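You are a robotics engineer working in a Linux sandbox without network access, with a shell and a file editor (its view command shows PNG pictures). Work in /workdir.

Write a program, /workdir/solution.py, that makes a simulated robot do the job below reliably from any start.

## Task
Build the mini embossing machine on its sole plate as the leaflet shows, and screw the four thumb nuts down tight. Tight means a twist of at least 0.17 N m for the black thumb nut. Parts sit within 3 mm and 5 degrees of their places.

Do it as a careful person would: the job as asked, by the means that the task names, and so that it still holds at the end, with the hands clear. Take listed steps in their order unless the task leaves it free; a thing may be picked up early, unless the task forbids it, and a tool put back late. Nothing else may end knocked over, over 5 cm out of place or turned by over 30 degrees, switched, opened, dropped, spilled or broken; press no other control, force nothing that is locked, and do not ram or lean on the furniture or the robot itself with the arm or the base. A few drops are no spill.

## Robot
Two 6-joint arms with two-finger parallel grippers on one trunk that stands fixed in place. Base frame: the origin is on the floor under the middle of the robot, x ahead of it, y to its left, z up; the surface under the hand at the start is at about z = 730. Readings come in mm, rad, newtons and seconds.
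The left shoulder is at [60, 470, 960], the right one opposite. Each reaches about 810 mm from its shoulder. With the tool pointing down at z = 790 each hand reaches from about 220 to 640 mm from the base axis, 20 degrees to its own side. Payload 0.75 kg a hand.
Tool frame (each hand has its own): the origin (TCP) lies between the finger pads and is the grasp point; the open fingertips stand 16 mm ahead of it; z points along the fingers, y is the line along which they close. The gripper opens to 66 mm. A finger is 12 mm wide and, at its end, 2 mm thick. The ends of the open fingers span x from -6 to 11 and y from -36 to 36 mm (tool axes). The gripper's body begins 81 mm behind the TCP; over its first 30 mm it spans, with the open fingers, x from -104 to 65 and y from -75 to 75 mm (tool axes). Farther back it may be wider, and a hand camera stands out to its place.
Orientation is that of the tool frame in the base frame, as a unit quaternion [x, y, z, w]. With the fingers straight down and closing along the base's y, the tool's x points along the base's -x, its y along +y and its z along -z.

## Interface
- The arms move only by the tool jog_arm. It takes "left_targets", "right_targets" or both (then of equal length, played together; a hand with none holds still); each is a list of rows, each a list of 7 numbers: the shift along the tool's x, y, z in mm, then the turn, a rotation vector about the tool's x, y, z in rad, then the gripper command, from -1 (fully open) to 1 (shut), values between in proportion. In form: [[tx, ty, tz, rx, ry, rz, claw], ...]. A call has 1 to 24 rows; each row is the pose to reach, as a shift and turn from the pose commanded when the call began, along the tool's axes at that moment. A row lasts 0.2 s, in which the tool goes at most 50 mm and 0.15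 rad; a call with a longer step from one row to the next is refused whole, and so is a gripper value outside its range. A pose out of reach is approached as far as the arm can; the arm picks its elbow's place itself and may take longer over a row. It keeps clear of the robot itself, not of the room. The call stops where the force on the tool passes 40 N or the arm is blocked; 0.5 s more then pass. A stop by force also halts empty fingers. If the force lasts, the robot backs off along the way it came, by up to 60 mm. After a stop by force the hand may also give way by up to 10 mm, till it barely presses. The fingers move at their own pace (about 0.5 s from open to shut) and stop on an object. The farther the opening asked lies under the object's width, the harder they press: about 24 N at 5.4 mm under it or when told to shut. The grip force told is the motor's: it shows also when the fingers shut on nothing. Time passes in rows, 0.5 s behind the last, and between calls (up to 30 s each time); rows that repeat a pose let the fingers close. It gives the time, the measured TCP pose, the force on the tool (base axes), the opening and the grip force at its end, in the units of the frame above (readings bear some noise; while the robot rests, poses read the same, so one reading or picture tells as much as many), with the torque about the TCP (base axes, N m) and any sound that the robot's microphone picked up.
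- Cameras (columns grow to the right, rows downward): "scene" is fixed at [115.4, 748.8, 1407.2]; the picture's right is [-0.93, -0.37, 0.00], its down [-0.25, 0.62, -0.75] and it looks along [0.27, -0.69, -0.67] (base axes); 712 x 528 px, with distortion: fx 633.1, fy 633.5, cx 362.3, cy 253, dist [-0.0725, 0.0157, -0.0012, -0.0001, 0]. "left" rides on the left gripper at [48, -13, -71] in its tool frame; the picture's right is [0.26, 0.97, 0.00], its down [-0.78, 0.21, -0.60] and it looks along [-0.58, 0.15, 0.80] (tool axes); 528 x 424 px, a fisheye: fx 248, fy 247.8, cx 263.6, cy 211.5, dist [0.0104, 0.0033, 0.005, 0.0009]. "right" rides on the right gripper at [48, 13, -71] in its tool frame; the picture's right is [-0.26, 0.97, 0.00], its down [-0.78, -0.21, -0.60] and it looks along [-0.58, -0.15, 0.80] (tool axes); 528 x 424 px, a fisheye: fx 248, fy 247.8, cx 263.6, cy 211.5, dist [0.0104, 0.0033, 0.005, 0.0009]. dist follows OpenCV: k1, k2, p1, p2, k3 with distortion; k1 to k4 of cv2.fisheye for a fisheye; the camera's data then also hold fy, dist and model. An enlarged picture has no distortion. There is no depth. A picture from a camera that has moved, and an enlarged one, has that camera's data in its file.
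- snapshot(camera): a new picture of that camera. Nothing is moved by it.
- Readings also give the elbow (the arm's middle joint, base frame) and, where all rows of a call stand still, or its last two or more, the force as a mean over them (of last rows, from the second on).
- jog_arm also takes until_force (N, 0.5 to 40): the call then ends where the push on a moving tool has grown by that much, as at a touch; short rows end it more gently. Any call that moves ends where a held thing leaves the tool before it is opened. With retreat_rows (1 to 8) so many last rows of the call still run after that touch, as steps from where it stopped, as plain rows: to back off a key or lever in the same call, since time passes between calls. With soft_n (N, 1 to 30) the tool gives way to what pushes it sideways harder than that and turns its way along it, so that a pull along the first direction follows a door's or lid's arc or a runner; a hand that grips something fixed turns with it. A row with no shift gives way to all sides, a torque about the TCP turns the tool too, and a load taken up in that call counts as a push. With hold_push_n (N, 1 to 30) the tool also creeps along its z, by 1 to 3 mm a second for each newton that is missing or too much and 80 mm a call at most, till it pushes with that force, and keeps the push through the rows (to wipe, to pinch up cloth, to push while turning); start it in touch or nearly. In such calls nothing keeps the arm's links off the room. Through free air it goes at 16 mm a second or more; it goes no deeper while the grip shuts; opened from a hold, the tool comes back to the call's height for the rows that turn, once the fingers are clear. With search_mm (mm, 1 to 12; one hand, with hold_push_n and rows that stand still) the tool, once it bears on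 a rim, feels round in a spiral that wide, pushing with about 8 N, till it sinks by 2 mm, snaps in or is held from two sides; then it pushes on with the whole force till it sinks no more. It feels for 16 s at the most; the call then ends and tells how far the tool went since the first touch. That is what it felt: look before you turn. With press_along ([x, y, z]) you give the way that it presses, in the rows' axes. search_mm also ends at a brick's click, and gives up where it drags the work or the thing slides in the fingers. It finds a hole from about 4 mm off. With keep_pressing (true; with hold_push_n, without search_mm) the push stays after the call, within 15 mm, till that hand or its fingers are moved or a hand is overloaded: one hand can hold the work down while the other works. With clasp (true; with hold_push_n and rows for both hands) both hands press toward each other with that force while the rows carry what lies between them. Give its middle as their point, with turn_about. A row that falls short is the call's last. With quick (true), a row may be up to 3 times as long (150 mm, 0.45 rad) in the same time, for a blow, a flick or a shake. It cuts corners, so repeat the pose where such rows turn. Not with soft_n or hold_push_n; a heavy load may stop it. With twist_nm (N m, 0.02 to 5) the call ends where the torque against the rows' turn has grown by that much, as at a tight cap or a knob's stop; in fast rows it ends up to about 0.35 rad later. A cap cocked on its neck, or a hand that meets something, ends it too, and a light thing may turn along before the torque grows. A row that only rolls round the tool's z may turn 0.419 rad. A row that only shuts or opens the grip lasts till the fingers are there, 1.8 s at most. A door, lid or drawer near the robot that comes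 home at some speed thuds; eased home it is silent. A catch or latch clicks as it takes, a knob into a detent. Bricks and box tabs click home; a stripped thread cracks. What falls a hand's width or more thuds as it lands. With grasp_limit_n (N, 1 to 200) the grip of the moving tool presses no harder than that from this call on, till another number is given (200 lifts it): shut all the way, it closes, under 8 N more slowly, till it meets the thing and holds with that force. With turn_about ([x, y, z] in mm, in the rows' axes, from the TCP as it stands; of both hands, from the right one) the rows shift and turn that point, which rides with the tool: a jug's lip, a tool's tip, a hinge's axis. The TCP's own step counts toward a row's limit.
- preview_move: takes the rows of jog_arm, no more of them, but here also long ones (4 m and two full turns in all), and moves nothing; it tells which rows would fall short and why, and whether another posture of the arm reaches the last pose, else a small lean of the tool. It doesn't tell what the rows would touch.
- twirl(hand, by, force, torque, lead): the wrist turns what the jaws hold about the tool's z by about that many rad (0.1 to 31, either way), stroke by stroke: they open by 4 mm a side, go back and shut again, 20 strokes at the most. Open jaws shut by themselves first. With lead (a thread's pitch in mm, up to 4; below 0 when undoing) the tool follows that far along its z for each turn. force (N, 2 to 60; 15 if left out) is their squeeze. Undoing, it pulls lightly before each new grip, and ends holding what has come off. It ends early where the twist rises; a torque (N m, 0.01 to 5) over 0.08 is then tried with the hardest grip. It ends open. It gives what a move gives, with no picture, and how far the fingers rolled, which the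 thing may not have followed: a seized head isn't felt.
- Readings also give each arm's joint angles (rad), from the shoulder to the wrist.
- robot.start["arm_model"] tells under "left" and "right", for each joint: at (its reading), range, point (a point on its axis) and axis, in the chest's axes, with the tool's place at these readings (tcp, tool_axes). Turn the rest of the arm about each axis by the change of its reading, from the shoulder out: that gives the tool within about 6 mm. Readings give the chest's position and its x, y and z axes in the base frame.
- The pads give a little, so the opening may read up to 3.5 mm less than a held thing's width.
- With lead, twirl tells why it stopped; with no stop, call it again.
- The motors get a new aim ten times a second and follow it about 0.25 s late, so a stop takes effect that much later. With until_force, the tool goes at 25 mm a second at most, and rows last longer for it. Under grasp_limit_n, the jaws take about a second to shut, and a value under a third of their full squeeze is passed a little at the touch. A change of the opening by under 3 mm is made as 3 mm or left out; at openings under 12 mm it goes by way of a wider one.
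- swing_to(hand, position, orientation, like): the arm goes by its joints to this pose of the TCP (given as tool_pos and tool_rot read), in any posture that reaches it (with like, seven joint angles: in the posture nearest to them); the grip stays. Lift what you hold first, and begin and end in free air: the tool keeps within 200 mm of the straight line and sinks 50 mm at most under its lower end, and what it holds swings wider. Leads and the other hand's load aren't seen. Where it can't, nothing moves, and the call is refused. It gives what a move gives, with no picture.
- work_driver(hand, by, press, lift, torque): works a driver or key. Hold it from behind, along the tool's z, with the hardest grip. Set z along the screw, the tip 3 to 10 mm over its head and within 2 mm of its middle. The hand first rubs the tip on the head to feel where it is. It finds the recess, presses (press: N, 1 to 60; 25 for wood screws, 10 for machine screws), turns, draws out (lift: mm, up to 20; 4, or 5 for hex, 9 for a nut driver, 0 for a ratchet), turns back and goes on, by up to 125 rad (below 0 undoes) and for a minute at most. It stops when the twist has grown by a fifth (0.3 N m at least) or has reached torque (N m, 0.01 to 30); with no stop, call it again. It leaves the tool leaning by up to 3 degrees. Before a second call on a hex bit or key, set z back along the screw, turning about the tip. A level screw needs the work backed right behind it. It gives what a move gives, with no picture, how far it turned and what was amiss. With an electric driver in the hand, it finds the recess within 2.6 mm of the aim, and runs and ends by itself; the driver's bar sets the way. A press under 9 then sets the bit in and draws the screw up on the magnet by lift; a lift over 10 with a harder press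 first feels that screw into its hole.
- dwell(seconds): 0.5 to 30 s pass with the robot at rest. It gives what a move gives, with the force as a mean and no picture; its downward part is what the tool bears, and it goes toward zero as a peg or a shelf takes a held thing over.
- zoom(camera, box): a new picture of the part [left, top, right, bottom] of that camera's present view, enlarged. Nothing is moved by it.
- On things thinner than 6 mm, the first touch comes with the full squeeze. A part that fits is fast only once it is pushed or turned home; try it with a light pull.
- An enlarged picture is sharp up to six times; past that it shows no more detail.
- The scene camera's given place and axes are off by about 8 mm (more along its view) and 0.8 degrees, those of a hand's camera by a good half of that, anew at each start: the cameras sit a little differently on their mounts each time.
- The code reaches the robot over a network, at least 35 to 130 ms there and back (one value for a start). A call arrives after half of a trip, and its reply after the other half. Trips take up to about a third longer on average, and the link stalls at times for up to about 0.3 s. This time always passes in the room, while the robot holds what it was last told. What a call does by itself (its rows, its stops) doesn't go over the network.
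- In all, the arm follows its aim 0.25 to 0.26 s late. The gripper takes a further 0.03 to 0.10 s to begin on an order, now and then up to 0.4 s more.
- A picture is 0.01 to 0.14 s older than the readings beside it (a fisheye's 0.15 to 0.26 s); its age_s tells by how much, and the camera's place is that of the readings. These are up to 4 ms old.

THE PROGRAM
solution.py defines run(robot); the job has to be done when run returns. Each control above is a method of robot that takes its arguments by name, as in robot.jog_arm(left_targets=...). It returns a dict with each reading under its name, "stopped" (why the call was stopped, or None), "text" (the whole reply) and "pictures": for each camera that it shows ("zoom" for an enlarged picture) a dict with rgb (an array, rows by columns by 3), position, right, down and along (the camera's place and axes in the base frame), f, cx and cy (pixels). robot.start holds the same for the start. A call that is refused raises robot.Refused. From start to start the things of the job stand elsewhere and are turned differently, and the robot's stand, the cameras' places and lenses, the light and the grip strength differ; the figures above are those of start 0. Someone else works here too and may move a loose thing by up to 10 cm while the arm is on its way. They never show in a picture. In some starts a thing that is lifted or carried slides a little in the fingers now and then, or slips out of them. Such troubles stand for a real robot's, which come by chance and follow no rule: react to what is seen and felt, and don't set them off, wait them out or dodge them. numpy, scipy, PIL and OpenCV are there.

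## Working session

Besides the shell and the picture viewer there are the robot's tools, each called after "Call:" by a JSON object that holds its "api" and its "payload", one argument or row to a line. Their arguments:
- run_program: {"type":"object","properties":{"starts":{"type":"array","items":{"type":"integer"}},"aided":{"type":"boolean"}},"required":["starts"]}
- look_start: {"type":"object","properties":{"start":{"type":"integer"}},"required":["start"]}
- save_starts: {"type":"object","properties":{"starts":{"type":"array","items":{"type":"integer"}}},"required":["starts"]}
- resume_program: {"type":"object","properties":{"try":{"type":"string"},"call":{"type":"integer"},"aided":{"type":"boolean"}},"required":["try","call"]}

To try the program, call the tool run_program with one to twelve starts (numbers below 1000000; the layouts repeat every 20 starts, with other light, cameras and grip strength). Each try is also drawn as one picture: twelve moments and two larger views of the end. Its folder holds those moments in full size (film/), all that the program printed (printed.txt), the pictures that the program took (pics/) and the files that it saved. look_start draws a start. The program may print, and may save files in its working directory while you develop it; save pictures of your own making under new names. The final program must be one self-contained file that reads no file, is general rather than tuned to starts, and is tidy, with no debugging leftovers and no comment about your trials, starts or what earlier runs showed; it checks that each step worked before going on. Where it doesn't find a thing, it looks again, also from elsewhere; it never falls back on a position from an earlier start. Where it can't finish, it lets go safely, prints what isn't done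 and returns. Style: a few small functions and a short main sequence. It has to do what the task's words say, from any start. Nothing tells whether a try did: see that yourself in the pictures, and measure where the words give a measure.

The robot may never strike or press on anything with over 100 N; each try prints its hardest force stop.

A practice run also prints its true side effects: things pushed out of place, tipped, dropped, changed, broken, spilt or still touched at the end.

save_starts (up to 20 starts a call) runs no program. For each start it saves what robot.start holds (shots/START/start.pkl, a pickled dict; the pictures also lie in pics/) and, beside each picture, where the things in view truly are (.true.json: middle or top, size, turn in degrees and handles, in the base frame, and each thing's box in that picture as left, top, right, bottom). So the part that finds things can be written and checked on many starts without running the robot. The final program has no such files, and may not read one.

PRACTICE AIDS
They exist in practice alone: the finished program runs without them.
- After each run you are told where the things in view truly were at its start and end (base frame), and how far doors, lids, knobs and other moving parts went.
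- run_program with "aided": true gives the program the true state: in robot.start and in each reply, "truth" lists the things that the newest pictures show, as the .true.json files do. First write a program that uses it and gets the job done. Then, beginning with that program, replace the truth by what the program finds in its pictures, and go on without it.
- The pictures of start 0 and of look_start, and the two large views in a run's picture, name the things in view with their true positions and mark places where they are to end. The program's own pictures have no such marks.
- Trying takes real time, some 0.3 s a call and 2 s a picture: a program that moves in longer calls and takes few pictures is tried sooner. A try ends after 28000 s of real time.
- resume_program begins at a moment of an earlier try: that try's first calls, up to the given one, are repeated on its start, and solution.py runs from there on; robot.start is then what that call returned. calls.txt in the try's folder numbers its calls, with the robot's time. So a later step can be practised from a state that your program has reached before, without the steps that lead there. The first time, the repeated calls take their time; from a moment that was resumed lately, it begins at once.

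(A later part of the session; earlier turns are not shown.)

View /workdir/tmp/m.png

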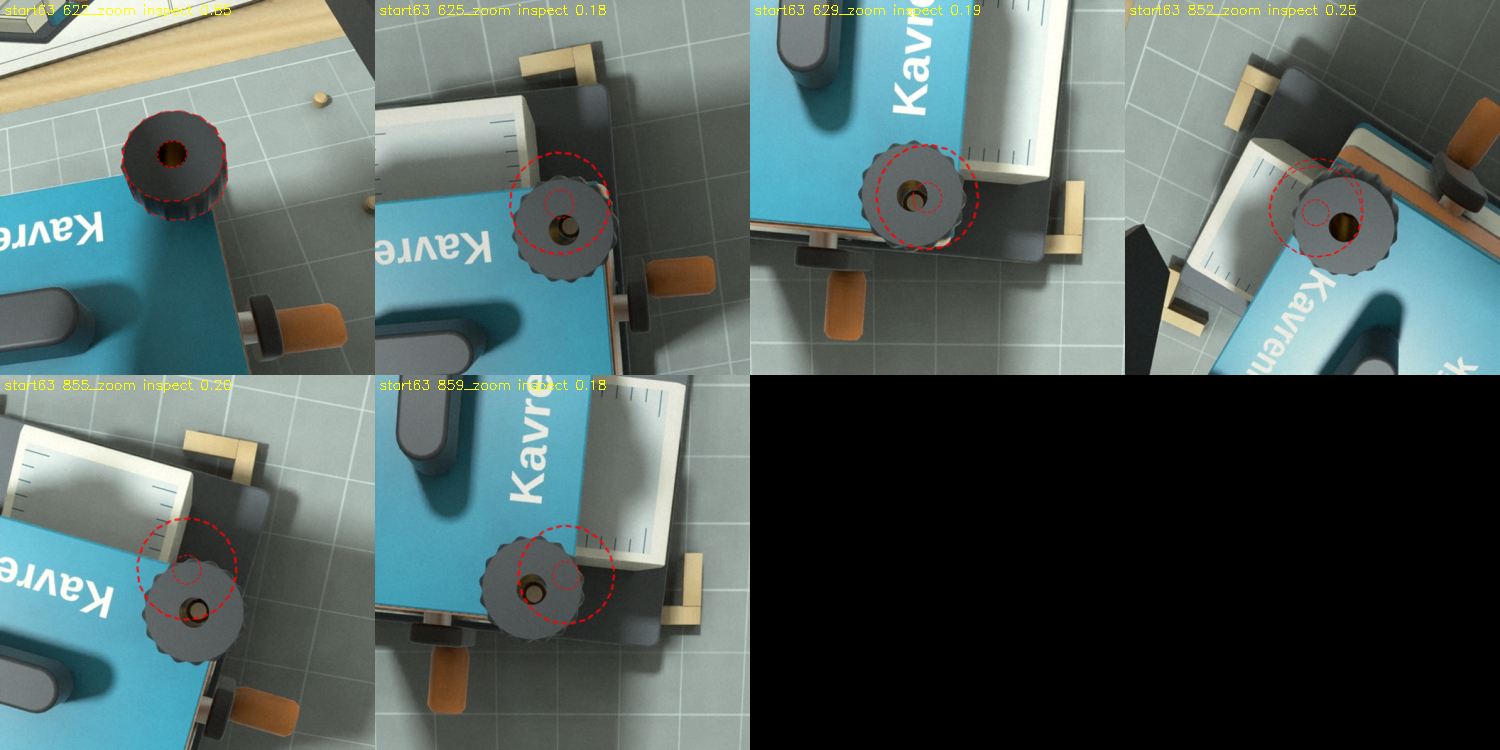

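```bash
cd /workdir && wc -l src/*.py && cat src/a_geometry.py src/b_shapes.py src/c_pictures.py src/d_arm.py
```

```text
   78 src/a_geometry.py
  176 src/b_shapes.py
  146 src/c_pictures.py
  278 src/d_arm.py
   56 src/e_finding.py
  181 src/f_fitting.py
  147 src/g_bench.py
  234 src/h_planning.py
  359 src/i_moves.py
   14 src/j_main.py
 1669 total
"""Builds the mini embossing machine with two soft arms and their hand cameras.

Lengths are in mm. The world frame has its origin on the mat, under the middle of the sole plate,
and its axes along the mat's grid. Each arm calibrates itself against that grid. Parts are found
by fitting their edges to pictures, and every move of a part is planned from a set of grasps.
"""
import collections
import contextlib
import functools
import itertools
import types

import cv2
import numpy as np
from numpy.linalg import inv, norm
from scipy.optimize import least_squares
from scipy.spatial import ConvexHull, KDTree
from scipy.spatial.transform import Rotation

X, Y, Z = np.eye(3)


class Trouble(Exception):
    """A step did not work."""


# ---------------------------------------------------------------- geometry

def pose(shift=(0, 0, 0), turn=(0, 0, 0)):
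    """4 x 4 poses from shifts and rotation vectors; both may be stacks."""
    shift, turn = np.broadcast_arrays(np.asarray(shift, float), np.asarray(turn, float))
    out = np.zeros(shift.shape[:-1] + (4, 4))
    out[..., :3, :3] = Rotation.from_rotvec(turn.reshape(-1, 3).copy()).as_matrix().reshape(turn.shape + (3,))
    out[..., :3, 3], out[..., 3, 3] = shift, 1
    return out


def spin(axis, degrees):
    return pose(turn=np.radians(degrees)[..., None] * axis)


def vector(poses):
    """Shift and rotation vector of poses, as six numbers each."""
    turn = Rotation.from_matrix(poses[..., :3, :3].reshape(-1, 3, 3)).as_rotvec()
    return np.concatenate([poses[..., :3, 3], turn.reshape(poses.shape[:-2] + (3,))], -1)


def apply(poses, points):
    return points @ poses[..., :3, :3].swapaxes(-1, -2) + (poses[..., None, :3, 3] if poses.ndim > 2 else poses[:3, 3])


def combos(*stacks):
    """All products of one pose from each stack."""
    out = np.eye(4)[None]
    for stack in stacks:
        out = (out[:, None] @ np.reshape(stack, (-1, 4, 4))).reshape(-1, 4, 4)
    return out


def unit(v):
    return v / (norm(v, axis=-1, keepdims=True) + 1e-12)


def lattice(*axes):
    return np.array(list(itertools.product(*axes)), float)


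def gap(a, b):
    """Distance (mm) and angle (degrees) between poses."""
    step = vector(inv(a) @ b)
    return norm(step[..., :3], axis=-1), np.degrees(norm(step[..., 3:], axis=-1))


def line(start, end):
    """Closely spaced poses on the straight way between two poses."""
    step = vector(inv(start) @ end)
    steps = np.linspace(0, step, int(max(norm(step[:3]) / 2, norm(step[3:]) / .01)) + 2)[1:]
    return start @ pose(steps[:, :3], steps[:, 3:])


# ---------------------------------------------------------------- the parts

def ring(radius, count=24):
    angles = (np.arange(count) + .5) * 2 * np.pi / count
    return radius * np.c_[np.cos(angles), np.sin(angles)]


def rounded(length, width, radius):
    corners = ring(radius, 16)
    return corners + np.sign(corners) * [length / 2 - radius, width / 2 - radius]


def prism(outline, low, high, axis=2):
    return np.vstack([np.insert(np.asarray(outline, float), axis, end, axis=1) for end in (low, high)])


def circle(radius, centre, normal):
    points = np.insert(ring(radius, 16), 2, 0, axis=1) + centre
    return np.vstack([points, points[:1]]), normal


class Shape:
    """Convex solids, with outlines and thin dark ticks on their faces, cut into short edges that a picture can show."""

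    def __init__(self, solids, marks=(), ticks=()):
        self.corners, self.planes, pieces, skin = np.vstack(solids), [], [], []
        for points in solids:
            hull = ConvexHull(points)
            normals = hull.equations[:, :3]
            self.planes.append(np.unique(hull.equations.round(3), axis=0))
            for face, corners in enumerate(hull.simplices):
                a, b, c = points[corners]
                shares = lattice(*(np.linspace(0, 1, int(norm(end - a) / 2.5) + 2) for end in (b, c)))
                skin.append(a + shares[shares.sum(1) < 1.001] @ [b - a, c - a])
                for k, other in enumerate(hull.neighbors[face]):
                    if other > face and normals[face] @ normals[other] < .9995:
                        pieces += self.cut(*points[np.delete(corners, k)], normals[face], normals[other])
        for points, normal in marks:
                pieces += self.cut(a, b, normal, normal)
        self.thin = np.arange(len(pieces) + len(ticks)) >= len(pieces)
        pieces += [(middle, 4 * Y, Z, Z) for middle in ticks]
        self.middle = (self.corners.min(0) + self.corners.max(0)) / 2
        self.middles, self.steps, self.side_a, self.side_b = np.array(pieces).transpose(1, 0, 2)
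        fold = (self.side_a * self.side_b).sum(1)
        self.drawn = fold > .9999
        self.sharp = (fold < .8) | self.drawn
        skin = np.vstack([self.corners, self.middles, *skin])
        self.skin = skin[np.unique(np.round(skin / 4), axis=0, return_index=True)[1]]

    @staticmethod
    def cut(a, b, side_a, side_b):
        count = int(norm(b - a) / 4) + 1
        return [(a + (b - a) * (k + .5) / count, (b - a) / count, side_a, side_b) for k in range(count)]

    def hides(self, eye, points, grow=-.3):
        """Which points the shape, grown by so much, hides from the eye."""
        hidden = np.zeros(len(points), bool)
        for planes in self.planes:
            slope = (points - eye) @ planes[:, :3].T + 1e-9
            share = (grow - planes[:, 3] - planes[:, :3] @ eye) / slope
            hidden |= np.where(slope < 0, share, 0).max(1) < np.where(slope > 0, share, 1).min(1).clip(max=1)
        return hidden

    def edges(self, eye):
        """Indices of the edge pieces that show from the eye."""
        sight = self.middles - eye
        a, b = (self.side_a * sight).sum(1) < 0, (self.side_b * sight).sum(1) < 0
        index = np.nonzero((a != b) | (self.sharp & a))[0]
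        return index[~self.hides(eye, self.middles[index])]


TIP = np.array([2, 0, 16])
GRID = 25
BOARD = np.array([[-185, -370], [135, 370]])
TABLE = -17
ROD_TOP = 110
RODS = lattice((-28, 28), (-46, 46), (0,))
BRACKETS = [lattice(sx * np.array(xs), sy * np.array(ys), (0, 7)) for sx in (-1, 1) for sy in (-1, 1)
            for xs, ys in (((73.5, 80.5), (36.5, 63.5)), ((53.5, 80.5), (56.5, 63.5)))]
PLATE = Shape([prism(rounded(146, 112, 6), 0, 10), *BRACKETS, *(prism(ring(3, 12), 10, ROD_TOP) + rod for rod in RODS),
               *(prism(ring(3, 12), 10, 17) + pin for pin in lattice((-48, 48), (-18, 18), (0,)))])


def ground(points):
    """The height of the mat or the table under points."""
    return np.where(((points[..., :2] > BOARD[0]) & (points[..., :2] < BOARD[1])).all(-1), 0., TABLE)


def on_plate(point):
    return (abs(point[:2]) < (73, 56)).all()


def pinches(axis, width, spots, depth=5, toll=0):
    """Grasps that close along an axis of the part, at these spots, from all round: tool poses, widths and tolls."""
    facing = spin(Z, -90) if axis[0] else spin(X, 90) if axis[2] else np.eye(4)
    tools = combos(pose(spots), facing, spin(Y, np.arange(0, 360, 7.5)), spin(Z, np.array([0, 180])), pose(depth * Z - TIP))
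    return tools, np.full(len(tools), width), np.full(len(tools), toll)


class Kind:
    """A kind of part: its shape and colour, the turns that leave it the same, the ways it can lie, and its grasps.
    On its way down into the machine it first meets something at the rim's height. It may be let go at the lifts
    over its seat. It may lie in a holder of that height. Twins are poses that look much alike, and a round part has an axis."""

    def __reduce__(self): return [k for k, v in globals().items() if v is self and k.isupper()][0]  # DEV

    def __init__(self, name, count, shape, colour, same, lying, grasps, rim=ROD_TOP, lifts=(0, 3, 6), holder=0, twins=(), axis=0 * Z):
        self.name, self.count, self.shape, self.colour, self.same = name, count, shape, colour, same
        self.tips, self.rim, self.lifts, self.twins, self.axis = colour not in ('steel', 'black'), rim, lifts, twins, axis
        turns = np.array([spin(axis, degrees) for axis, degrees in lying])
        self.rests = pose(-apply(turns, shape.corners)[..., 2].min(1)[:, None] * Z
                          - apply(turns, shape.middle[None])[:, 0] * [1, 1, 0]) @ turns
        self.holder, self.found_in = holder, np.vstack([[pose(holder * Z)], self.rests]) if holder else self.rests
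        self.grasps, self.widths, self.tolls = map(np.concatenate, zip(*grasps))

    def level(self, places):
        """How high poses of the part are, whichever way up it is where both look the same."""
        return (places[..., None, :, :] @ self.same)[..., 2, 3].min(-1)

    def in_holder(self, place):
        return self.holder > 0 and abs(place[2, 3] - self.holder) < 3


def block(name, height, grooves):
    marks = [circle(4, (x, 0, z), Z if z else -Z) for x in (-28, 28) for z in (0, height)]
    for z in grooves:
        up, angles = (Z if z else -Z), np.linspace(0, np.pi, 7)[:, None]
        arc = 4.5 * (np.cos(angles) * X - np.sin(angles) * up) + z * Z
        marks += [(arc + 7 * side, side) for side in (Y, -Y)] + [(end + 7 * np.array([Y, -Y]), up) for end in arc[[0, -1]]]
    along, flips = (-26, -13, 0, 13, 26), [np.eye(4), pose(height * Z, np.pi * X)]
    return Kind(f'{name} bearing block', 2, Shape([prism(rounded(76.2, 14.2, 4), 0, height)], marks), name,
                combos(HALF_TURN, flips[:len(grooves)]),
                [(X, 0), (X, 90), (Y, 90), (X, 180)][:5 - len(grooves)],
                [pinches(Y, 14, lattice(along, (0,), sorted({6, height / 2, height - 6, height - 11}))),
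                 pinches(Y, 14, lattice((-32, 0, 32), (0,), (3, height - 3)), 3, toll=1),
                 pinches(Z, height, lattice((-16, 16, -32, 32), (0,), (height / 2,)), 3),
                 pinches(Z, height, lattice((-16, 16, -33, 33), (-4, 4), (height / 2,)), 2, toll=1)],
                lifts=(0, 6, 12, 20, 30, 42, 56, 70), twins=flips)


HALF_TURN = spin(Z, np.array([0, 180]))
ROLLER = np.vstack([prism(ring(11), -37, 37, 1), prism(ring(10), -38, 38, 1)]), prism(ring(4.1, 12), -53.8, 53.8, 1)
CRANK = (prism(np.vstack([ring(7.6, 16), ring(7.6, 16) - [0, 36.5]]), -62.3, -56.5, 1),
         prism(ring(6.5, 12) - [0, 36.5], -86, -62.3, 1))
PLAIN_GRASPS, CRANK_GRASPS = (pinches(X, 22, np.outer(along, Y), 7) for along in ((-12, 0, 12), (-16, -8, 0)))
NUDGES = combos(pose(np.outer((-2, 0, 2), Y)), spin(Z, np.array([-2, 0, 2])))
TEAL, CREAM, ORANGE = block('teal', 20, [20]), block('cream', 42, [0, 42]), block('orange', 24, [0])
PLAIN = Kind('plain roller', 1, Shape(ROLLER), 'steel', combos(HALF_TURN, spin(Y, np.arange(0, 360, 10))), [(X, 0)],
             [PLAIN_GRASPS], rim=41, holder=21.8, twins=NUDGES, axis=Y)
CRANKED = Kind('roller with crank', 1, Shape(ROLLER + CRANK), 'steel', np.eye(4)[None], [(Y, 83), (Y, -83)],
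               [(spin(Y, roll) @ CRANK_GRASPS[0], *CRANK_GRASPS[1:]) for roll in range(-90, 90, 10)],
               rim=83, holder=50, twins=NUDGES)
BED_SHAPE = Shape([prism([(-28, 0), (20, 0), (28, 23), (28, 27.2), (25.2, 30), (-28, 30)], -29, 29, 1)],
                  [(lattice((-25.5, 22.5), (-26, 26), (30,))[[0, 1, 3, 2, 0]], Z)],
                  [*lattice(np.arange(-23.1, 21, 4.8), (-24, 24), (30,)), *lattice((-3.9, 20.1), (-20, 20), (30,))])
BED = Kind('feed bed', 2, BED_SHAPE, 'cream', np.eye(4)[None], [(X, 0), (X, 180), (X, 90), (X, -90), (Y, -90)],
           [pinches(Y, 58, lattice((-15, 0, 15), (0,), (9, 16, 23))), pinches(X, 56, lattice((0,), (-14, 0, 14), (26,)), 2),
            pinches(Z, 30, lattice((-15, 0, 12), (-15, 0, 15), (15,)))],
           rim=17, lifts=(0, 3, 6, 8, 10), twins=combos(spin(Z, np.arange(0, 360, 90)), pose(np.outer((-1, 2), X))))
HOOD_SHAPE = Shape([prism(lattice((-38, 38), (-53, 53)), 0, 6), prism(rounded(12, 38, 4), 6, 24)],
                   [circle(3.9, rod + 6 * Z, Z) for rod in RODS])
HOOD = Kind('hood', 1, HOOD_SHAPE, 'teal', HALF_TURN, [(X, 0)], [pinches(X, 12, lattice((0,), (-9, 0, 9), (15, 18)))], holder=8.2)
NUT_SHAPE = Shape([prism(ring(6.6, 16), 0, 9),
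                   np.vstack([prism(ring(11.7, 16), 10.5, 20.3), prism(ring(11.4, 16), 21, 21), prism(ring(6.6, 16), 8, 8)])],
                  [circle(3.3, (0, 0, 21), Z), circle(3.3, (0, 0, 0), -Z)])
NUT = Kind('thumb nut', 4, NUT_SHAPE, 'black', spin(Z, np.arange(0, 360, 15)), [(X, 0), (X, 180), (X, 90), (X, 62)],
           [pinches(Y, 23, [[0, 0, 15.5]]), pinches(Y, 23, [[0, 0, 15.5]], 2, toll=.5),
            pinches(Y, 13, [[0, 0, 3.5]], 2, toll=.5), pinches(Z, 21, [[0, 0, 10.5]], toll=4)],
           lifts=(7,), axis=Z)
KINDS = HOOD, TEAL, ORANGE, NUT, CRANKED, PLAIN, BED, CREAM
LEAFLET = ((TEAL, pose([(0, 46, 10), (0, -46, 10)])), (PLAIN, pose([(0, 0, 30)])), (BED, combos(HALF_TURN, pose((41, 0, 10)))),
           (CREAM, pose([(0, 46, 30), (0, -46, 30)])), (CRANKED, pose([(0, 0, 72)])), (ORANGE, pose([(0, 46, 72), (0, -46, 72)])),
           (HOOD, pose([(0, 0, 96)])), (NUT, pose(RODS[2:] + 102 * Z)), (NUT, pose(RODS[:2] + 102 * Z)))


# ---------------------------------------------------------------- pictures

class Picture:
    """A hand camera's picture, with the camera's pose in the world."""

    def __init__(self, data, camera):
        self.rgb, self.camera, self.blockers = np.asarray(data['rgb']), camera, []
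        self.focal = np.array([data['f'], data.get('fy', data['f'])])
        self.centre = np.array([data['cx'], data['cy']])
        self.fisheye = np.r_[1, data['dist']][::-1] if data.get('model') == 'fisheye' else None

    def project(self, points):
        local = apply(inv(self.camera), points)
        if self.fisheye is None:
            return local[..., :2] / np.maximum(local[..., 2:], 1e-3) * self.focal + self.centre
        angle = np.arctan2(norm(local[..., :2], axis=-1, keepdims=True), local[..., 2:])
        return unit(local[..., :2]) * angle * np.polyval(self.fisheye, angle ** 2) * self.focal + self.centre

    def rays(self, pixels):
        """Directions in the camera's frame."""
        flat = (pixels - self.centre) / self.focal
        angle = radius = norm(flat, axis=-1, keepdims=True)
        if self.fisheye is None:
            angle = np.arctan(radius)
        else:
            for _ in range(5):
                angle = radius / np.polyval(self.fisheye, angle ** 2)
        return np.concatenate([unit(flat) * np.sin(angle), np.cos(angle)], -1)

    def on_level(self, pixels, height):
        """The world points at that height which the pixels show."""
        rays, eye = self.rays(pixels) @ self.camera[:3, :3].T, self.camera[:3, 3]
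        return eye + rays * (height - eye[2]) / np.minimum(rays[..., 2:], -1e-3)

    def tones(self):
< truncated lines 305-405 >
...rors + prior @ moved)
        moved += step
        camera = pose(camera[:3, 3] + step[:3], step[3:]) @ pose(-camera[:3, 3]) @ camera
    agree = int((weight > .25).sum())
    if agree < max(60, .45 * straight.sum()):
        return 0
    picture.camera = camera
    return agree


# ---------------------------------------------------------------- the arms

UPPER_ARM, FOREARM, HAND = 305.9, 300, 200
LIMITS = np.array([[-2.9, .18, .38, -2.95, .3, -2.95], [2.9, 2.6, 2.4, 2.95, 2.1, 2.95]])
PLAY, SHOULDER = np.array([2.8, 19, 5.5, 2.2, 3.8, 3]) / 1000, np.eye(6)[1]
OPEN = 66
SAFE_HEIGHT = 138
HAND_BOXES = np.array([[[-21, -76, -103], [21, 76, -76]], [[-34, -45, -230], [34, 45, -96]],
                       [[36, -32, -130], [73, 32, -64]], [[0, -32, -140], [73, 32, -94]],
                       [[-111, -26, -140], [0, 26, -97]]], np.float32)
HAND_BODY = np.vstack([lattice(*box.T) for box in HAND_BOXES])
STAND_CORNER, STAND_ROOM, SIDE_ROOM = np.array([40, -205]), 100, 605
# Spread of the calibration's numbers: shoulder place and tilt, joint offsets, camera mount.
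SPREAD = np.r_[100, 100, 8, .005, .005, .02, .012, .012, .04, .04, .04, 4, 4, 7, .008, .008, .008]


def forward(joints):
    """Tool poses, from the shoulder, for azimuth, elevation, elbow bend and the wrist's roll, pitch and roll."""
    out = np.eye(4)
    for k, (axis, length) in enumerate(zip((Z, -Y, Y, X, Y, X), (0, UPPER_ARM, FOREARM, 0, HAND, 0))):
        out = out @ pose(turn=joints[..., k, None] * axis) @ pose(length * X)
    return out @ spin(Y, 90)


def inverse(tools):
    x, y, z, place = (tools[..., :3, k] for k in range(4))
    wrist = place - HAND * z
    azimuth = np.arctan2(wrist[..., 1], wrist[..., 0])
    bend = np.arccos(np.clip(((wrist ** 2).sum(-1) - UPPER_ARM ** 2 - FOREARM ** 2) / (2 * UPPER_ARM * FOREARM), -1, 1))
    elevation = (np.arctan2(wrist[..., 2], norm(wrist[..., :2], axis=-1))
                 + np.arctan2(FOREARM * np.sin(bend), UPPER_ARM + FOREARM * np.cos(bend)))
    rise = elevation - bend
    fore = np.stack([np.cos(rise) * np.cos(azimuth), np.cos(rise) * np.sin(azimuth), np.sin(rise)], -1)
    side = np.stack([-np.sin(azimuth), np.cos(azimuth), 0 * azimuth], -1)
    return np.stack([azimuth, elevation, bend, np.arctan2((z * side).sum(-1), (z * np.cross(side, fore)).sum(-1)),
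                     np.arccos(np.clip((z * fore).sum(-1), -1, 1)),
                     np.arctan2((y * fore).sum(-1), -(x * fore).sum(-1))], -1)


def finger(opening, sign, length=70):
    """Corners of a finger, in the tool's frame."""
    return np.array([[TIP[0] + x * (4.5 + .35 * back), sign * (opening / 2 + y), TIP[2] - back]
                     for back in (0, length) for x in (-1, 1) for y in (.115 * back, min(2 + .49 * back, 28.5))])


FINGERS = {sign: Shape([finger(0, sign)]) for sign in (-1, 1)}


def hand_corners(opening):
    return np.vstack([finger(opening, -1), finger(opening, 1), HAND_BODY])


class Arm:
    """One arm with its camera. It takes and gives true poses in the world."""

    def __init__(self, robot, side):
        self.robot, self.side, start = robot, side, robot.start
        self.shoulder = np.add(start['chest position'], start['arm_model'][side]['point'][1])
        self.expected = np.r_[self.shoulder - (450, 0, 730 - TABLE), np.zeros(14)]
        self.errors, self.local, self.fixes = self.expected.copy(), np.eye(4), []
        self.opening, self.asked, self.load, self.play = OPEN, OPEN, np.zeros((0, 3)), np.zeros(6)
        self.mishaps = []
        self.update(start)
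        data = start['pictures'][side]
        camera = pose(data['position'] - self.shoulder,
                      Rotation.from_matrix(np.array([data['right'], data['down'], data['along']]).T).as_rotvec())
        self.given_mount = inv(self.read) @ camera
        self.lens = Picture(data, self.camera)

    def update(self, reply):
        def reading(name):
            return np.array(reply[f'{self.side}_{name}'], float)
        self.read = pose(reading('tool_pos') - self.shoulder, Rotation.from_quat(reading('tool_rot')).as_rotvec())
        self.joints, self.width = inverse(self.read), float(reading('width'))
        self.force, self.moment, self.stopped = reading('wrist_force'), reading('moment'), reply['stopped']

    def call(self, control, **arguments):
        try:
            return getattr(self.robot, control)(**arguments)
        except self.robot.Refused as refusal:
            raise Trouble(f'{control} was refused: {refusal}') from refusal

    def model(self, joints, errors):
        return pose(errors[:3], [*errors[3:5], 0]) @ forward(joints + errors[5:11])

    def mount(self, errors):
        return self.given_mount @ pose(errors[11:14], errors[14:])

    @property
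    def tool(self):
        return self.local @ self.model(self.joints, self.errors)

    @property
    def camera(self):
        return self.tool @ self.mount(self.errors)

    def solve(self, tools):
        """The joint readings at which the tool truly stands at these poses."""
        return inverse(inv(self.local @ pose(self.errors[:3], [*self.errors[3:5], 0])) @ tools) - self.errors[5:11]

    def slack(self, tools):
        """How far (rad) a stack of poses is inside the joints' limits, or the like for the hand's room
        from the robot's stand and from what stands beside the table."""
        joints = self.solve(tools)
        slack = np.minimum(joints - LIMITS[0], LIMITS[1] - joints).min(-1)
        good = slack > -.1
        body = apply(tools[good], HAND_BODY)
        room = norm((body[..., ::2] - self.errors[:3:2] - STAND_CORNER).clip(0), axis=-1) - STAND_ROOM
        slack[good] = np.minimum(slack[good], np.minimum(room, SIDE_ROOM - abs(body[..., 1])).min(-1) / 100)
        return slack

    def calibrate(self, afresh=False):
        """Fits the arm's errors to all camera poses that the grid gave. The first of them tells which cell is which."""
        joints, seen = map(np.array, zip(*self.fixes))

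        def misfit(errors, spread):
            cameras = self.model(joints, errors) @ self.mount(errors)
            shift = seen[:, :3, 3] - cameras[:, :3, 3]
            shift[1:, :2] = wrap(shift[1:, :2])
            shift[1:, :2] /= spread
            return np.r_[shift.ravel() / .5, vector(inv(cameras) @ seen)[:, 3:].ravel() / .0025,
                         (errors - self.expected) / SPREAD]
        for spread in (1e3, 10, 3, 1) if afresh else (1,):
            self.errors = least_squares(misfit, self.errors, x_scale=SPREAD, args=(spread,), max_nfev=25 if afresh else 4,
                                        loss='soft_l1' if spread > 10 else 'cauchy', f_scale=2).x

    def picture(self, data):
        picture = Picture(data, self.camera)
        picture.blockers = [(shape, self.tool @ pose(sign * self.width / 2 * Y)) for sign, shape in FINGERS.items()]
        return picture

    def snapshot(self):
        return self.picture(self.call('snapshot', camera=self.side)['pictures'][self.side])

    def look(self):
        """Takes a picture and lets the grid in it correct where the arm believes it is."""
        picture = self.snapshot()
        if fit_grid(picture, rough=False) or fit_grid(picture, rough=True):
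            if gap(picture.camera, self.camera)[0] < 6:
                self.fixes.append((self.joints, picture.camera))
                self.calibrate()
                self.local = picture.camera @ inv(self.model(self.joints, self.errors) @ self.mount(self.errors))
        picture.camera = self.lens.camera = self.camera
        return picture

    def zoom(self, point, span):
        """An enlarged picture of so many mm around a point."""
        self.lens.camera = self.camera
        half = np.clip(self.lens.focal[0] * span / 2 / norm(point - self.camera[:3, 3]), 36, 170)
        middle = np.clip(self.lens.project(point), half, np.array(self.lens.rgb.shape[1::-1]) - half)
        box = [int(v) for v in np.r_[middle, middle].round() + int(half) * np.array([-1, -1, 1, 1])]
        return self.picture(self.call('zoom', camera=self.side, box=box)['pictures']['zoom'])

    def jog(self, rows, **options):
        """Plays rows of shifts and turns. A change of the opening comes first."""
        rows = rows if self.opening == self.asked else [np.zeros(6), *rows]
        targets = [[*map(float, row), float(1 - 2 * self.opening / OPEN)] for row in rows]
        self.asked = self.opening
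        self.update(self.call('jog_arm', **{f'{self.side}_targets': targets}, **options))

    def follow(self, path, pace=40, **options):
        """Drives through joint readings, at most so many mm a row. False if it was stopped.
        The command runs ahead of each joint by the play that the joint's friction leaves."""
        path = np.vstack([self.joints, path])
        progress = np.r_[0, np.cumsum(abs(np.diff(path, axis=0)).max(1) + 1e-9)]
        marks = np.linspace(0, progress[-1], int(progress[-1] / .004) + 2)
        path = np.array([np.interp(marks, progress, angles) for angles in path.T]).T
        radius = (UPPER_ARM * np.cos(path[:, 1]) + FOREARM * np.cos(path[:, 1] - path[:, 2]))[:, None]
        bands, plays = PLAY * np.where(SHOULDER, .5 + radius / 1050, 1), [self.play]
        for step, band in zip(np.diff(path, axis=0), bands):
            plays.append(np.clip(plays[-1] + step * band / .002, -band, band))
        aim, ahead = forward(self.joints + self.play), forward(path + plays)
        gone, k = np.r_[0, np.cumsum(norm(np.diff(forward(path)[:, :3, 3], axis=0), axis=1))], 0
        while k < len(path) - 1:
            steps, rows = vector(inv(aim) @ ahead), [np.zeros(6)]
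            while k < len(path) - 1 and len(rows) < 23 and norm(rows[-1][3:]) < 2.7:
                sizes = norm((steps[k + 1:] - rows[-1]).reshape(-1, 2, 3), axis=2) / [46, .14]
                k += max(np.r_[(sizes > 1).any(1) | (gone[k + 1:] - gone[k] > pace), True].argmax(), 1)
                rows.append(steps[k])
            self.jog(rows[1:] + rows[-1:], **options)
            aim = aim @ pose(rows[-1][:3], rows[-1][3:])
            if self.stopped:
                self.play = -SHOULDER * (radius[k] - 290) / 15000
                return False
        play = inverse(aim) - self.joints
        play += .5 * np.clip(plays[-1] - play, -.008, .008) * (abs(plays[-1]) > .9 * bands[-1])
        self.play = np.clip(play, -bands[-1] - .01, bands[-1] + .01)
        return True

    def move(self, tool, **options):
        """A straight move."""
        return self.follow(self.solve(line(self.tool, tool)), **options)

    def insist(self, path, **options):
        """Drives through free air. The joints' friction alone can stop the arm, so it goes on from where it got to."""
        for _ in range(3):
            if self.follow(path, **options):
                return True
            if 'force' not in self.stopped:
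                break
            path = path[abs(path - self.joints).max(1).argmin():]
        return False

    def feel_down(self):
        """Feels round with a held part that bears on a rim, and pushes it in."""
        self.jog(np.zeros((2, 6)), hold_push_n=4, search_mm=5, press_along=(-self.tool[2, :3]).tolist())
        self.play = 0 * self.play

    def settle(self, tool, within=.6, tries=5):
        """Corrects the pose till the soft joints have brought the tool there."""
        for _ in range(tries):
            distance, angle = gap(self.tool, tool)
            if max(distance, angle * .7) < within or not self.move(tool, pace=25):
                break
        return not self.stopped

    def lowest(self, tools):
        return apply(tools, np.vstack([hand_corners(OPEN), self.load]))[..., 2].min(-1)

    def raised(self, tool, by):
        """The pose lifted, and drawn in where the arm needs that."""
        inward = unit((self.errors[:3] - tool[:3, 3] + HAND * tool[:3, 2]) * [1, 1, 0])
        choices = pose(np.arange(0, 100, 2)[:, None] * inward + by * Z) @ tool
        return choices[(self.solve(choices)[:, 2] > LIMITS[0, 2] - .04).argmax()]

    def travel(self, tool):
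        """Goes up, over everything on the table and down to a pose."""
        if max(gap(self.tool, tool)) < 10 and self.move(tool, pace=20):
            return
        start, end = (self.raised(place, max(SAFE_HEIGHT - self.lowest(place), 0)) for place in (self.tool, tool))
        shares = np.linspace(0, 1, 300)[:, None]
        for hump in np.arange(0, .8, .04):
            over = self.solve(start) * (1 - shares) + self.solve(end) * shares
            over[:, 1:3] += hump * np.sin(np.pi * shares) ** .7 * [1, .6]
            if self.lowest(self.model(over[::6], self.errors)).min() > SAFE_HEIGHT - 6:
                break
        if len(self.load) and gap(self.tool, start)[0] > 4:
            self.insist(self.solve(line(self.tool, start)))
            if start[2, 3] - self.tool[2, 3] > 10:
                raise Trouble(f'what the {self.side} hand holds does not come up')
        path = np.vstack([self.solve(line(self.tool, start)), over])
        if not (self.insist(path) and (gap(end, tool)[0] < 1 or self.insist(self.solve(line(self.tool, tool)), pace=30))):
            raise Trouble(f'the {self.side} arm was stopped on its way')

    def grip(self, opening):
        self.opening = opening
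        self.jog(np.zeros((1, 6)))

    def viewpoints(self, point, distance):
        """Poses in reach from which the camera sees a point from above, clear of the fingers, and their slants."""
        ray = self.lens.rays(self.lens.centre - [0, 55])
        aimed = pose(turn=np.cross(ray, Z) / norm(ray[:2]) * np.arccos(ray[2])) @ inv(self.mount(self.errors))
        slants = np.radians(np.vstack([[0, 0], ring(12, 8), ring(24, 8), ring(36, 12)]))
        tools = combos(pose(point, np.c_[slants, 0 * slants[:, 0]]), spin(Z, np.arange(0, 360, 20)),
                       pose(distance * Z, np.pi * X) @ aimed)
        good = (self.slack(tools) > .12) & (self.lowest(tools) > SAFE_HEIGHT - 10)
        return tools[good], np.repeat(norm(slants, axis=1), 18)[good]

    def view(self, point, distance=260, unlike=()):
        """Goes to see a point: steeply and with little travel, or else as unlike some earlier joint readings as may be."""
        for farther in (0, 30, 60):
            tools, slants = self.viewpoints(np.asarray(point, float), distance + farther)
            if len(tools):
                joints = self.solve(tools)
                cost = 6 * slants + abs(joints - self.joints).max(1)
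                for earlier in unlike:
                    cost += 8 * np.exp(-norm((joints - earlier) * [0, 0, 0, 1.5, 1.5, .7], axis=1))
                self.travel(tools[cost.argmin()])
                return True
        return False

    def park(self):
        sign = np.sign(self.shoulder[1])
        home = np.array([-.3 * sign, 1.3, 1.5, 0, 1.2, np.clip(self.joints[5], -2.5, 2.5)])
        if abs(self.joints - home).max() > .15:
            self.travel(self.model(home, self.errors))
```

```bash
cd /workdir && cat src/e_finding.py src/f_fitting.py
```

```text
# ---------------------------------------------------------------- finding things

def edge_maps(rgb, slack):
    """For eight directions, how clearly an edge runs that way near each pixel. Thin bright lines don't count."""
    image = blur(cv2.morphologyEx(blur(np.sqrt(rgb + np.float32(8)), .5), cv2.MORPH_OPEN, np.ones((3, 3))), .6)
    gx, gy = slope(image, 1, 0), slope(image, 0, 1)
    xx, yy, xy = (gx * gx).sum(2), (gy * gy).sum(2), (gx * gy).sum(2)
    rise, direction, maps = np.hypot(xx - yy, 2 * xy), np.arctan2(2 * xy, xx - yy), []
    for angle in np.arange(8) * np.pi / 8:
        across = np.array([round(np.cos(angle)), -round(np.sin(angle))])
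        crest = (rise >= np.roll(rise, across, (0, 1))) & (rise >= np.roll(rise, -across, (0, 1)))
        clear = crest * rise / (rise + .12) * np.clip(-2.5 * np.cos(direction - 2 * angle) - 1.3, 0, 1)
        maps.append(blur(cv2.dilate(clear.astype(np.float32), np.ones((slack, slack))), .6))
    return np.array(maps)


def find_plate(picture):
    """The grid crossing on which the sole plate stands, if the picture shows it."""
    maps, eye = edge_maps(picture.rgb, 5), picture.camera[:3, 3]
    crossings = np.round(eye / GRID) * GRID * [1, 1, 0] + GRID * lattice(range(-10, 11), range(-10, 11), (0,))
    index = PLATE.edges(300 * Z)
    index = index[PLATE.middles[index, 2] < 11]
    pixels, ends = (picture.project(crossings[:, None] + PLATE.middles[index] + k * PLATE.steps[index]) for k in (0, 1))
    bins = np.round(np.arctan2(*(ends - pixels).T[::-1]).T * 8 / np.pi).astype(int) % 8
    seen = ((pixels >= 0) & (pixels < np.array(maps.shape[:0:-1]) - 1)).all(-1)
    u, v = (pixels.round().astype(int) * seen[..., None]).transpose(2, 0, 1)
    scores = (maps[bins, v, u] * seen).mean(1)
    second, best = np.sort(scores)[-2:]
    return crossings[scores.argmax()] if best > .45 and best > 1.25 * second else None


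def calibrate(arm):
    """Finds the sole plate, makes it the origin, and learns the arm's errors from a round of views."""
    sign = np.sign(arm.shoulder[1])
    for spot in ((0, 30), (50, -50), (-50, 110), (60, 60), (-60, -50), (0, 180), (0, -130)):
        if arm.view([spot[0], sign * spot[1], 0], 250):
            picture = arm.snapshot()
            plate = find_plate(picture) if fit_grid(picture, rough=True) else None
            if plate is not None:
                break
    else:
        raise Trouble(f'the {arm.side} camera does not find the sole plate')
    arm.expected[:3] -= plate
    arm.errors = arm.expected.copy()
    arm.fixes = [(arm.joints, pose(-plate) @ picture.camera)]
    for spot in ((-110, 60), (0, 140), (-80, 250), (40, 260), (-110, 150), (-40, 60), (-20, 200), (-100, 220), (0, 100)):
        arm.calibrate(afresh=True)
        if len(arm.fixes) == 7:
            return
        if arm.view([spot[0], sign * spot[1], 0], 250, unlike=[joints for joints, _ in arm.fixes]):
            picture = arm.snapshot()
            if fit_grid(picture, rough=True):
                arm.fixes.append((arm.joints, picture.camera))
    raise Trouble(f'the {arm.side} camera does not see the grid')


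Match = collections.namedtuple('Match', 'evidence share place')
LYING = np.diag([5, 5, .3, .002, .002, .15])
FREE = np.diag([5, 5, 8, .15, .15, .15])


def find_edges(picture, shape, place, reach):
    """For the shape's visible edge pieces: where they are, their normals and lengths in the picture,
    and how far off and how clear the best edge within reach (pixels) is."""
    index = shape.edges(apply(inv(place), picture.camera[:3, 3]))
    points = apply(place, shape.middles[index])
    pixels = picture.project(points)
    along = picture.project(points + shape.steps[index] @ place[:3, :3].T) - pixels
    good = picture.shows(points) & (norm(along, axis=1) > .5)
    if good.sum() < 8:
        return None
    points, pixels, along = points[good], pixels[good], along[good]
    normals, offsets = unit(along)[:, ::-1] * [1, -1], np.arange(-reach - 2, reach + 3)
    spots = (pixels[:, None, None] + normals[:, None, None] * offsets[:, None, None]
             + along[:, None, None] * np.linspace(-.4, .4, 5)[:, None]).astype(np.float32).reshape(len(points), -1, 2)
    values = cv2.remap(picture.tones, spots, None, cv2.INTER_LINEAR, borderMode=cv2.BORDER_REPLICATE)
    values = values.reshape(len(points), -1, 5, 3).mean(2)
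    rise = np.where(shape.thin[index[good], None], 3 * (values[:, 2:] + values[:, :-2] - 2 * values[:, 1:-1]).sum(2).clip(0),
                    norm(values[:, 2:] - values[:, :-2], axis=2))
    before, here, after = rise[:, :-2], rise[:, 1:-1], rise[:, 2:]
    peak = (here > before) & (here >= after)
    offsets = offsets[2:-2] + peak * .5 * (before - after) / np.minimum(before - 2 * here + after, -1e-6)
    clear = peak * np.tanh((here / .45) ** 2)
    best = np.arange(len(points)), (clear * here ** .25 * np.exp(-(offsets / reach) ** 2)).argmax(1)
    return points, normals, norm(along, axis=1), offsets[best], clear[best], shape.drawn[index[good]]


def fit(picture, shape, start, spread, reaches=(12, 8, 6, 4, 3, 3)):
    """Moves a shape from its start pose till its edges lie on the picture's. The spread (6 x n) holds the likely
    shifts and turns about the shape's middle, in world axes. Gives the pose and the share of edges borne out."""
    middle, moved, place = apply(start, shape.middle), np.zeros(spread.shape[1]), start
    for reach in reaches:
        found = find_edges(picture, shape, place, reach)
        if found is None:
            return Match(-1e3, 0, start)
        points, normals, lengths, offsets, clear, drawn = found
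        pixels = picture.project(points)
        slopes = np.stack([((picture.project(points + .1 * axis) - pixels) * normals).sum(1) * 10 for axis in (X, Y, Z)], 1)
        jacobian, step = np.c_[slopes, np.cross(points - apply(place, shape.middle), slopes)] @ spread, 0 * moved
        for _ in range(6):
            errors = offsets - jacobian @ step
            weight = clear * lengths.clip(max=12) / 12 / (1 + (errors / reach * 2.5) ** 2) ** 2 * (3 / reach) ** 2
            step += np.linalg.solve(jacobian.T * weight @ jacobian + np.eye(len(step)), jacobian.T * weight @ errors - moved - step)
        moved += step
        place = pose(middle + spread[:3] @ moved, spread[3:] @ moved) @ pose(-middle) @ start
    across, along = (abs(((pixels[:, None] - pixels) * way).sum(2)) for way in (normals, normals[:, ::-1] * [1, -1]))
    crowd = (np.exp(-(across / 2.5) ** 2) * (1 - along / lengths).clip(0)).sum(1)
    lengths = lengths / crowd * norm(middle - picture.camera[:3, 3]) / picture.focal[0]
    borne = (clear * np.exp(-(errors / 2) ** 2)) @ lengths
    return Match(borne - np.where(drawn, .25, .4) @ lengths, borne / lengths.sum(), place)


def colour_maps(rgb, grey):
    """How well colours suit each paint, from 0 to 1, given the colour of the mat."""
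    r, g, b = np.moveaxis(np.log((rgb + 4.) / (grey + 4.)), -1, 0)
    warmth, light = r - b, (r + g + b) / 3
    rules = {'teal': -warmth - .25, 'orange': np.minimum(warmth - .5, 2 * (r - g - .27)),
             'cream': np.minimum(.33 - abs(warmth - .08), light + .6), 'steel': .35 - abs(warmth),
             'black': np.minimum(.45 - abs(warmth), -.25 - light), 'wood': np.minimum(warmth - .17, light + .8)}
    return {name: np.clip(.5 + 5 * rule, 0, 1) for name, rule in rules.items()}


class Plan:
    """A picture redrawn as if from straight above."""

    def __init__(self, picture, middle, half, step):
        self.eye, self.step, self.corner = picture.camera[:3, 3], step, middle[:2] - half
        size = int(2 * half / step)
        self.spots = np.dstack([np.indices((size, size)).T * step + self.corner, np.zeros((size, size))])
        pixels = picture.project(self.spots).astype(np.float32)
        self.rgb = cv2.remap(blur(picture.rgb, max(.5, step * picture.focal[0] / self.eye[2] / 2.5)), pixels, None, cv2.INTER_LINEAR)
        seen = picture.shows(self.spots[1::3, 1::3].reshape(-1, 3)).astype(np.float32)
        self.seen = cv2.resize(seen.reshape(int(len(seen) ** .5), -1), (size, size)) > .9
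        self.edges = np.where(self.seen, edge_maps(self.rgb, 3), np.float32(.25))
        self.colours = colour_maps(blur(self.rgb.astype(np.float32), 1), picture.grey)

    def guesses(self, kind, count):
        """The poses at which the outline of a kind of part, seen from above, fits best."""
        found, size = [], len(self.rgb)
        for rest in kind.found_in:
            index = kind.shape.edges(apply(inv(rest), 1e4 * Z))
            points, steps = apply(rest, kind.shape.middles[index]), kind.shape.steps[index] @ rest[:3, :3].T
            height = np.median(points[:, 2])
            keep = (abs(points[:, 2] - height) < 8) & (norm(steps[:, :2], axis=1) > .7) & ~kind.shape.drawn[index]
            points, steps = points[keep], steps[keep]
            scale = self.eye[2] / (self.eye[2] - height + 5) / self.step
            reach = int(norm(points[:, :2], axis=1).max() * scale) + 2
            edges = [np.pad(edges, reach, constant_values=.25) for edges in self.edges]
            paint = np.pad(np.where(self.seen, self.colours[kind.colour], .5).astype(np.float32), reach, constant_values=.5)
            best, yaws = np.zeros((size, size), np.float32), np.zeros((size, size))
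            for yaw in np.arange(0, 180, 6 if reach * self.step > 25 else 20):
                turned, run = apply(spin(Z, yaw), points)[:, :2] * scale, apply(spin(Z, yaw), steps)
                bins = np.round(np.arctan2(run[:, 1], run[:, 0]) * 8 / np.pi).astype(int) % 8
                score = sum(edges[k][v:v + size, u:u + size] for k, (u, v) in zip(bins, turned.round().astype(int) + reach))
                inner = (turned[::4] * .6).round().astype(int) + reach
                score *= sum(paint[v:v + size, u:u + size] for u, v in inner) / len(inner) / len(bins)
                yaws[score > best], best = yaw, np.maximum(best, score)
            peaks = np.argwhere((best == cv2.dilate(best, np.ones((9, 9)))) & (best > .3) & self.seen)
            for v, u in sorted(peaks, key=lambda peak: -best[tuple(peak)])[:count]:
                spots = [self.eye + (self.spots[v, u] - self.eye) * (1 - (height + level) / self.eye[2]) - height * Z
                         for level in (0, TABLE)]
                spot = spots[int(ground(spots[0]) < 0)]
                found.append((best[v, u], pose(spot, np.radians(yaws[v, u]) * Z) @ rest))
        return sorted(found, key=lambda guess: -guess[0])


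def paint(picture, kind, place):
    """How well the colour at a pose suits a kind of part, from 0 to 1."""
    points = apply(place, (kind.shape.skin[::3] + kind.shape.middle * .25) / 1.25)
    pixels = picture.project(points)[picture.shows(points)].round().astype(int)
    colours = picture.rgb[pixels[:, 1], pixels[:, 0]]
    return colour_maps(colours, picture.grey)[kind.colour].mean() if len(colours) > len(points) / 3 else 0


def ways_to_lie(kind, rest, spot):
    """Poses in which a part may rest at a spot: flat on the mat or the table, or leaning off the board's edge."""
    inside, ways = np.r_[spot[:2] - BOARD[0], BOARD[1] - spot[:2]], [(0, ground(spot))]
    if abs(inside.min()) < 15 + norm(kind.shape.corners - kind.shape.middle, axis=1).max():
        ways = [(0, 0), *((tilt, TABLE) for tilt in (0, 12, 22, 32)[int(inside.min() > 12):4 if kind.tips else 1])]
    for tilt, level in ways:
        poses = combos(spin([-Y, X, Y, -X][inside.argmin()], tilt), spin(Z, np.arange(0, 360, 15 if kind is NUT else 5)), rest)
        sunk = apply(poses, kind.shape.corners)[..., 2].min(1) * (tilt > 0)
        yield from np.split(pose((level - sunk)[:, None] * Z) @ poses, 4)


def sweep(picture, kind, spot, reach=14):
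    """Slides the outline of a part, resting in each of its ways, over the picture near a spot. Gives the best poses."""
    shape, eye, pixel = kind.shape, picture.camera[:3, 3], picture.project(spot)
    shrink = (.8 if kind is NUT else 1.5) * picture.focal[0] / norm(spot - eye)
    small = cv2.resize(picture.rgb, None, fx=1 / shrink, fy=1 / shrink, interpolation=cv2.INTER_AREA)
    seen = picture.shows(picture.on_level((lattice(*map(range, small.shape[:2]))[:, ::-1] + .5) * shrink, spot[2]))
    painted = cv2.dilate(colour_maps(small, picture.grey)[kind.colour], np.ones((3, 3)))
    maps = np.pad((edge_maps(small, 2) * (.3 + .7 * painted) - .25) * seen.reshape(small.shape[:2]), [(0, 0)] + [(2 * reach + 1,) * 2] * 2)
    windows = np.lib.stride_tricks.sliding_window_view(maps, (2 * reach + 1,) * 2, axis=(1, 2))

    def slide(place):
        middle = apply(place, shape.middle)
        place = pose(picture.on_level(pixel, middle[2]) - middle) @ place
        index = shape.edges(apply(inv(place), eye))
        index = index[~shape.drawn[index] | (kind is NUT)]
        index = index[::len(index) // 70 + 1]
        a, b = (picture.project(apply(place, shape.middles[index] + k * shape.steps[index])) / shrink for k in (0, 1))
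        bins = np.round(np.arctan2(*(b - a).T[::-1]) * 8 / np.pi).astype(int) % 8
        u, v = (a.astype(int) + reach + 1).clip(0, np.array(windows.shape[2:0:-1]) - 1).T
        score = np.tensordot(norm(b - a, axis=1) / norm(b - a, axis=1).sum(), windows[bins, v, u], 1)
        shift = (np.array(np.unravel_index(score.argmax(), score.shape)[::-1]) - reach) * shrink
        return score.max(), pose(picture.on_level(pixel + shift, middle[2]) - picture.on_level(pixel, middle[2])) @ place

    for k, rest in enumerate(kind.found_in):
        found = [max(map(slide, poses), key=lambda entry: entry[0]) for poses in ways_to_lie(kind, rest, spot)]
        yield from (place for _, place in sorted(found, key=lambda entry: -entry[0])[:3 if k else 10])


def best_of(matches):
    return max(matches, key=lambda match: match.evidence)


def identify(picture, kind, spot, known=()):
    """The best match for a kind of part near a spot: lying flat in one of its ways, or else at a slant.
    Unless it is at a known pose, it counts for less where little of it shows or the colour is wrong."""
    def refine(starts, spread):
        matches = [fit(picture, kind.shape, place, spread, (8, 6, 4, 3, 3)) for place in starts]
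        leading = sorted(matches, key=lambda match: -match.evidence)[:1 if kind.tips else 8]
        return matches + [fit(picture, kind.shape, match.place @ twin, spread, (5, 4, 3, 3)) for match in leading for twin in kind.twins]

    flat = refine([*known, *sweep(picture, kind, spot)], LYING)
    best = max(flat, key=lambda match: match.evidence + 20 * kind.in_holder(match.place))
    trust = 1
    if kind.tips:
        slanted = best_of(refine([match.place for match in sorted(flat, key=lambda match: -match.evidence)[:12]], FREE))
        best = slanted if slanted.evidence > best.evidence + .6 * len(kind.shape.middles) ** .5 else best
        trust = np.clip(4 * best.evidence / norm(kind.shape.steps[kind.shape.sharp], axis=1).sum(), 0, 1) ** .5
    known = any(norm(apply(place, kind.shape.middle) - apply(best.place, kind.shape.middle)) < 6 for place in known)
    trust = 1 if known else trust * min(1, 1.5 * paint(picture, kind, best.place))
    return best._replace(share=best.share * trust * (1.1 if kind.colour == 'steel' else 1))
```

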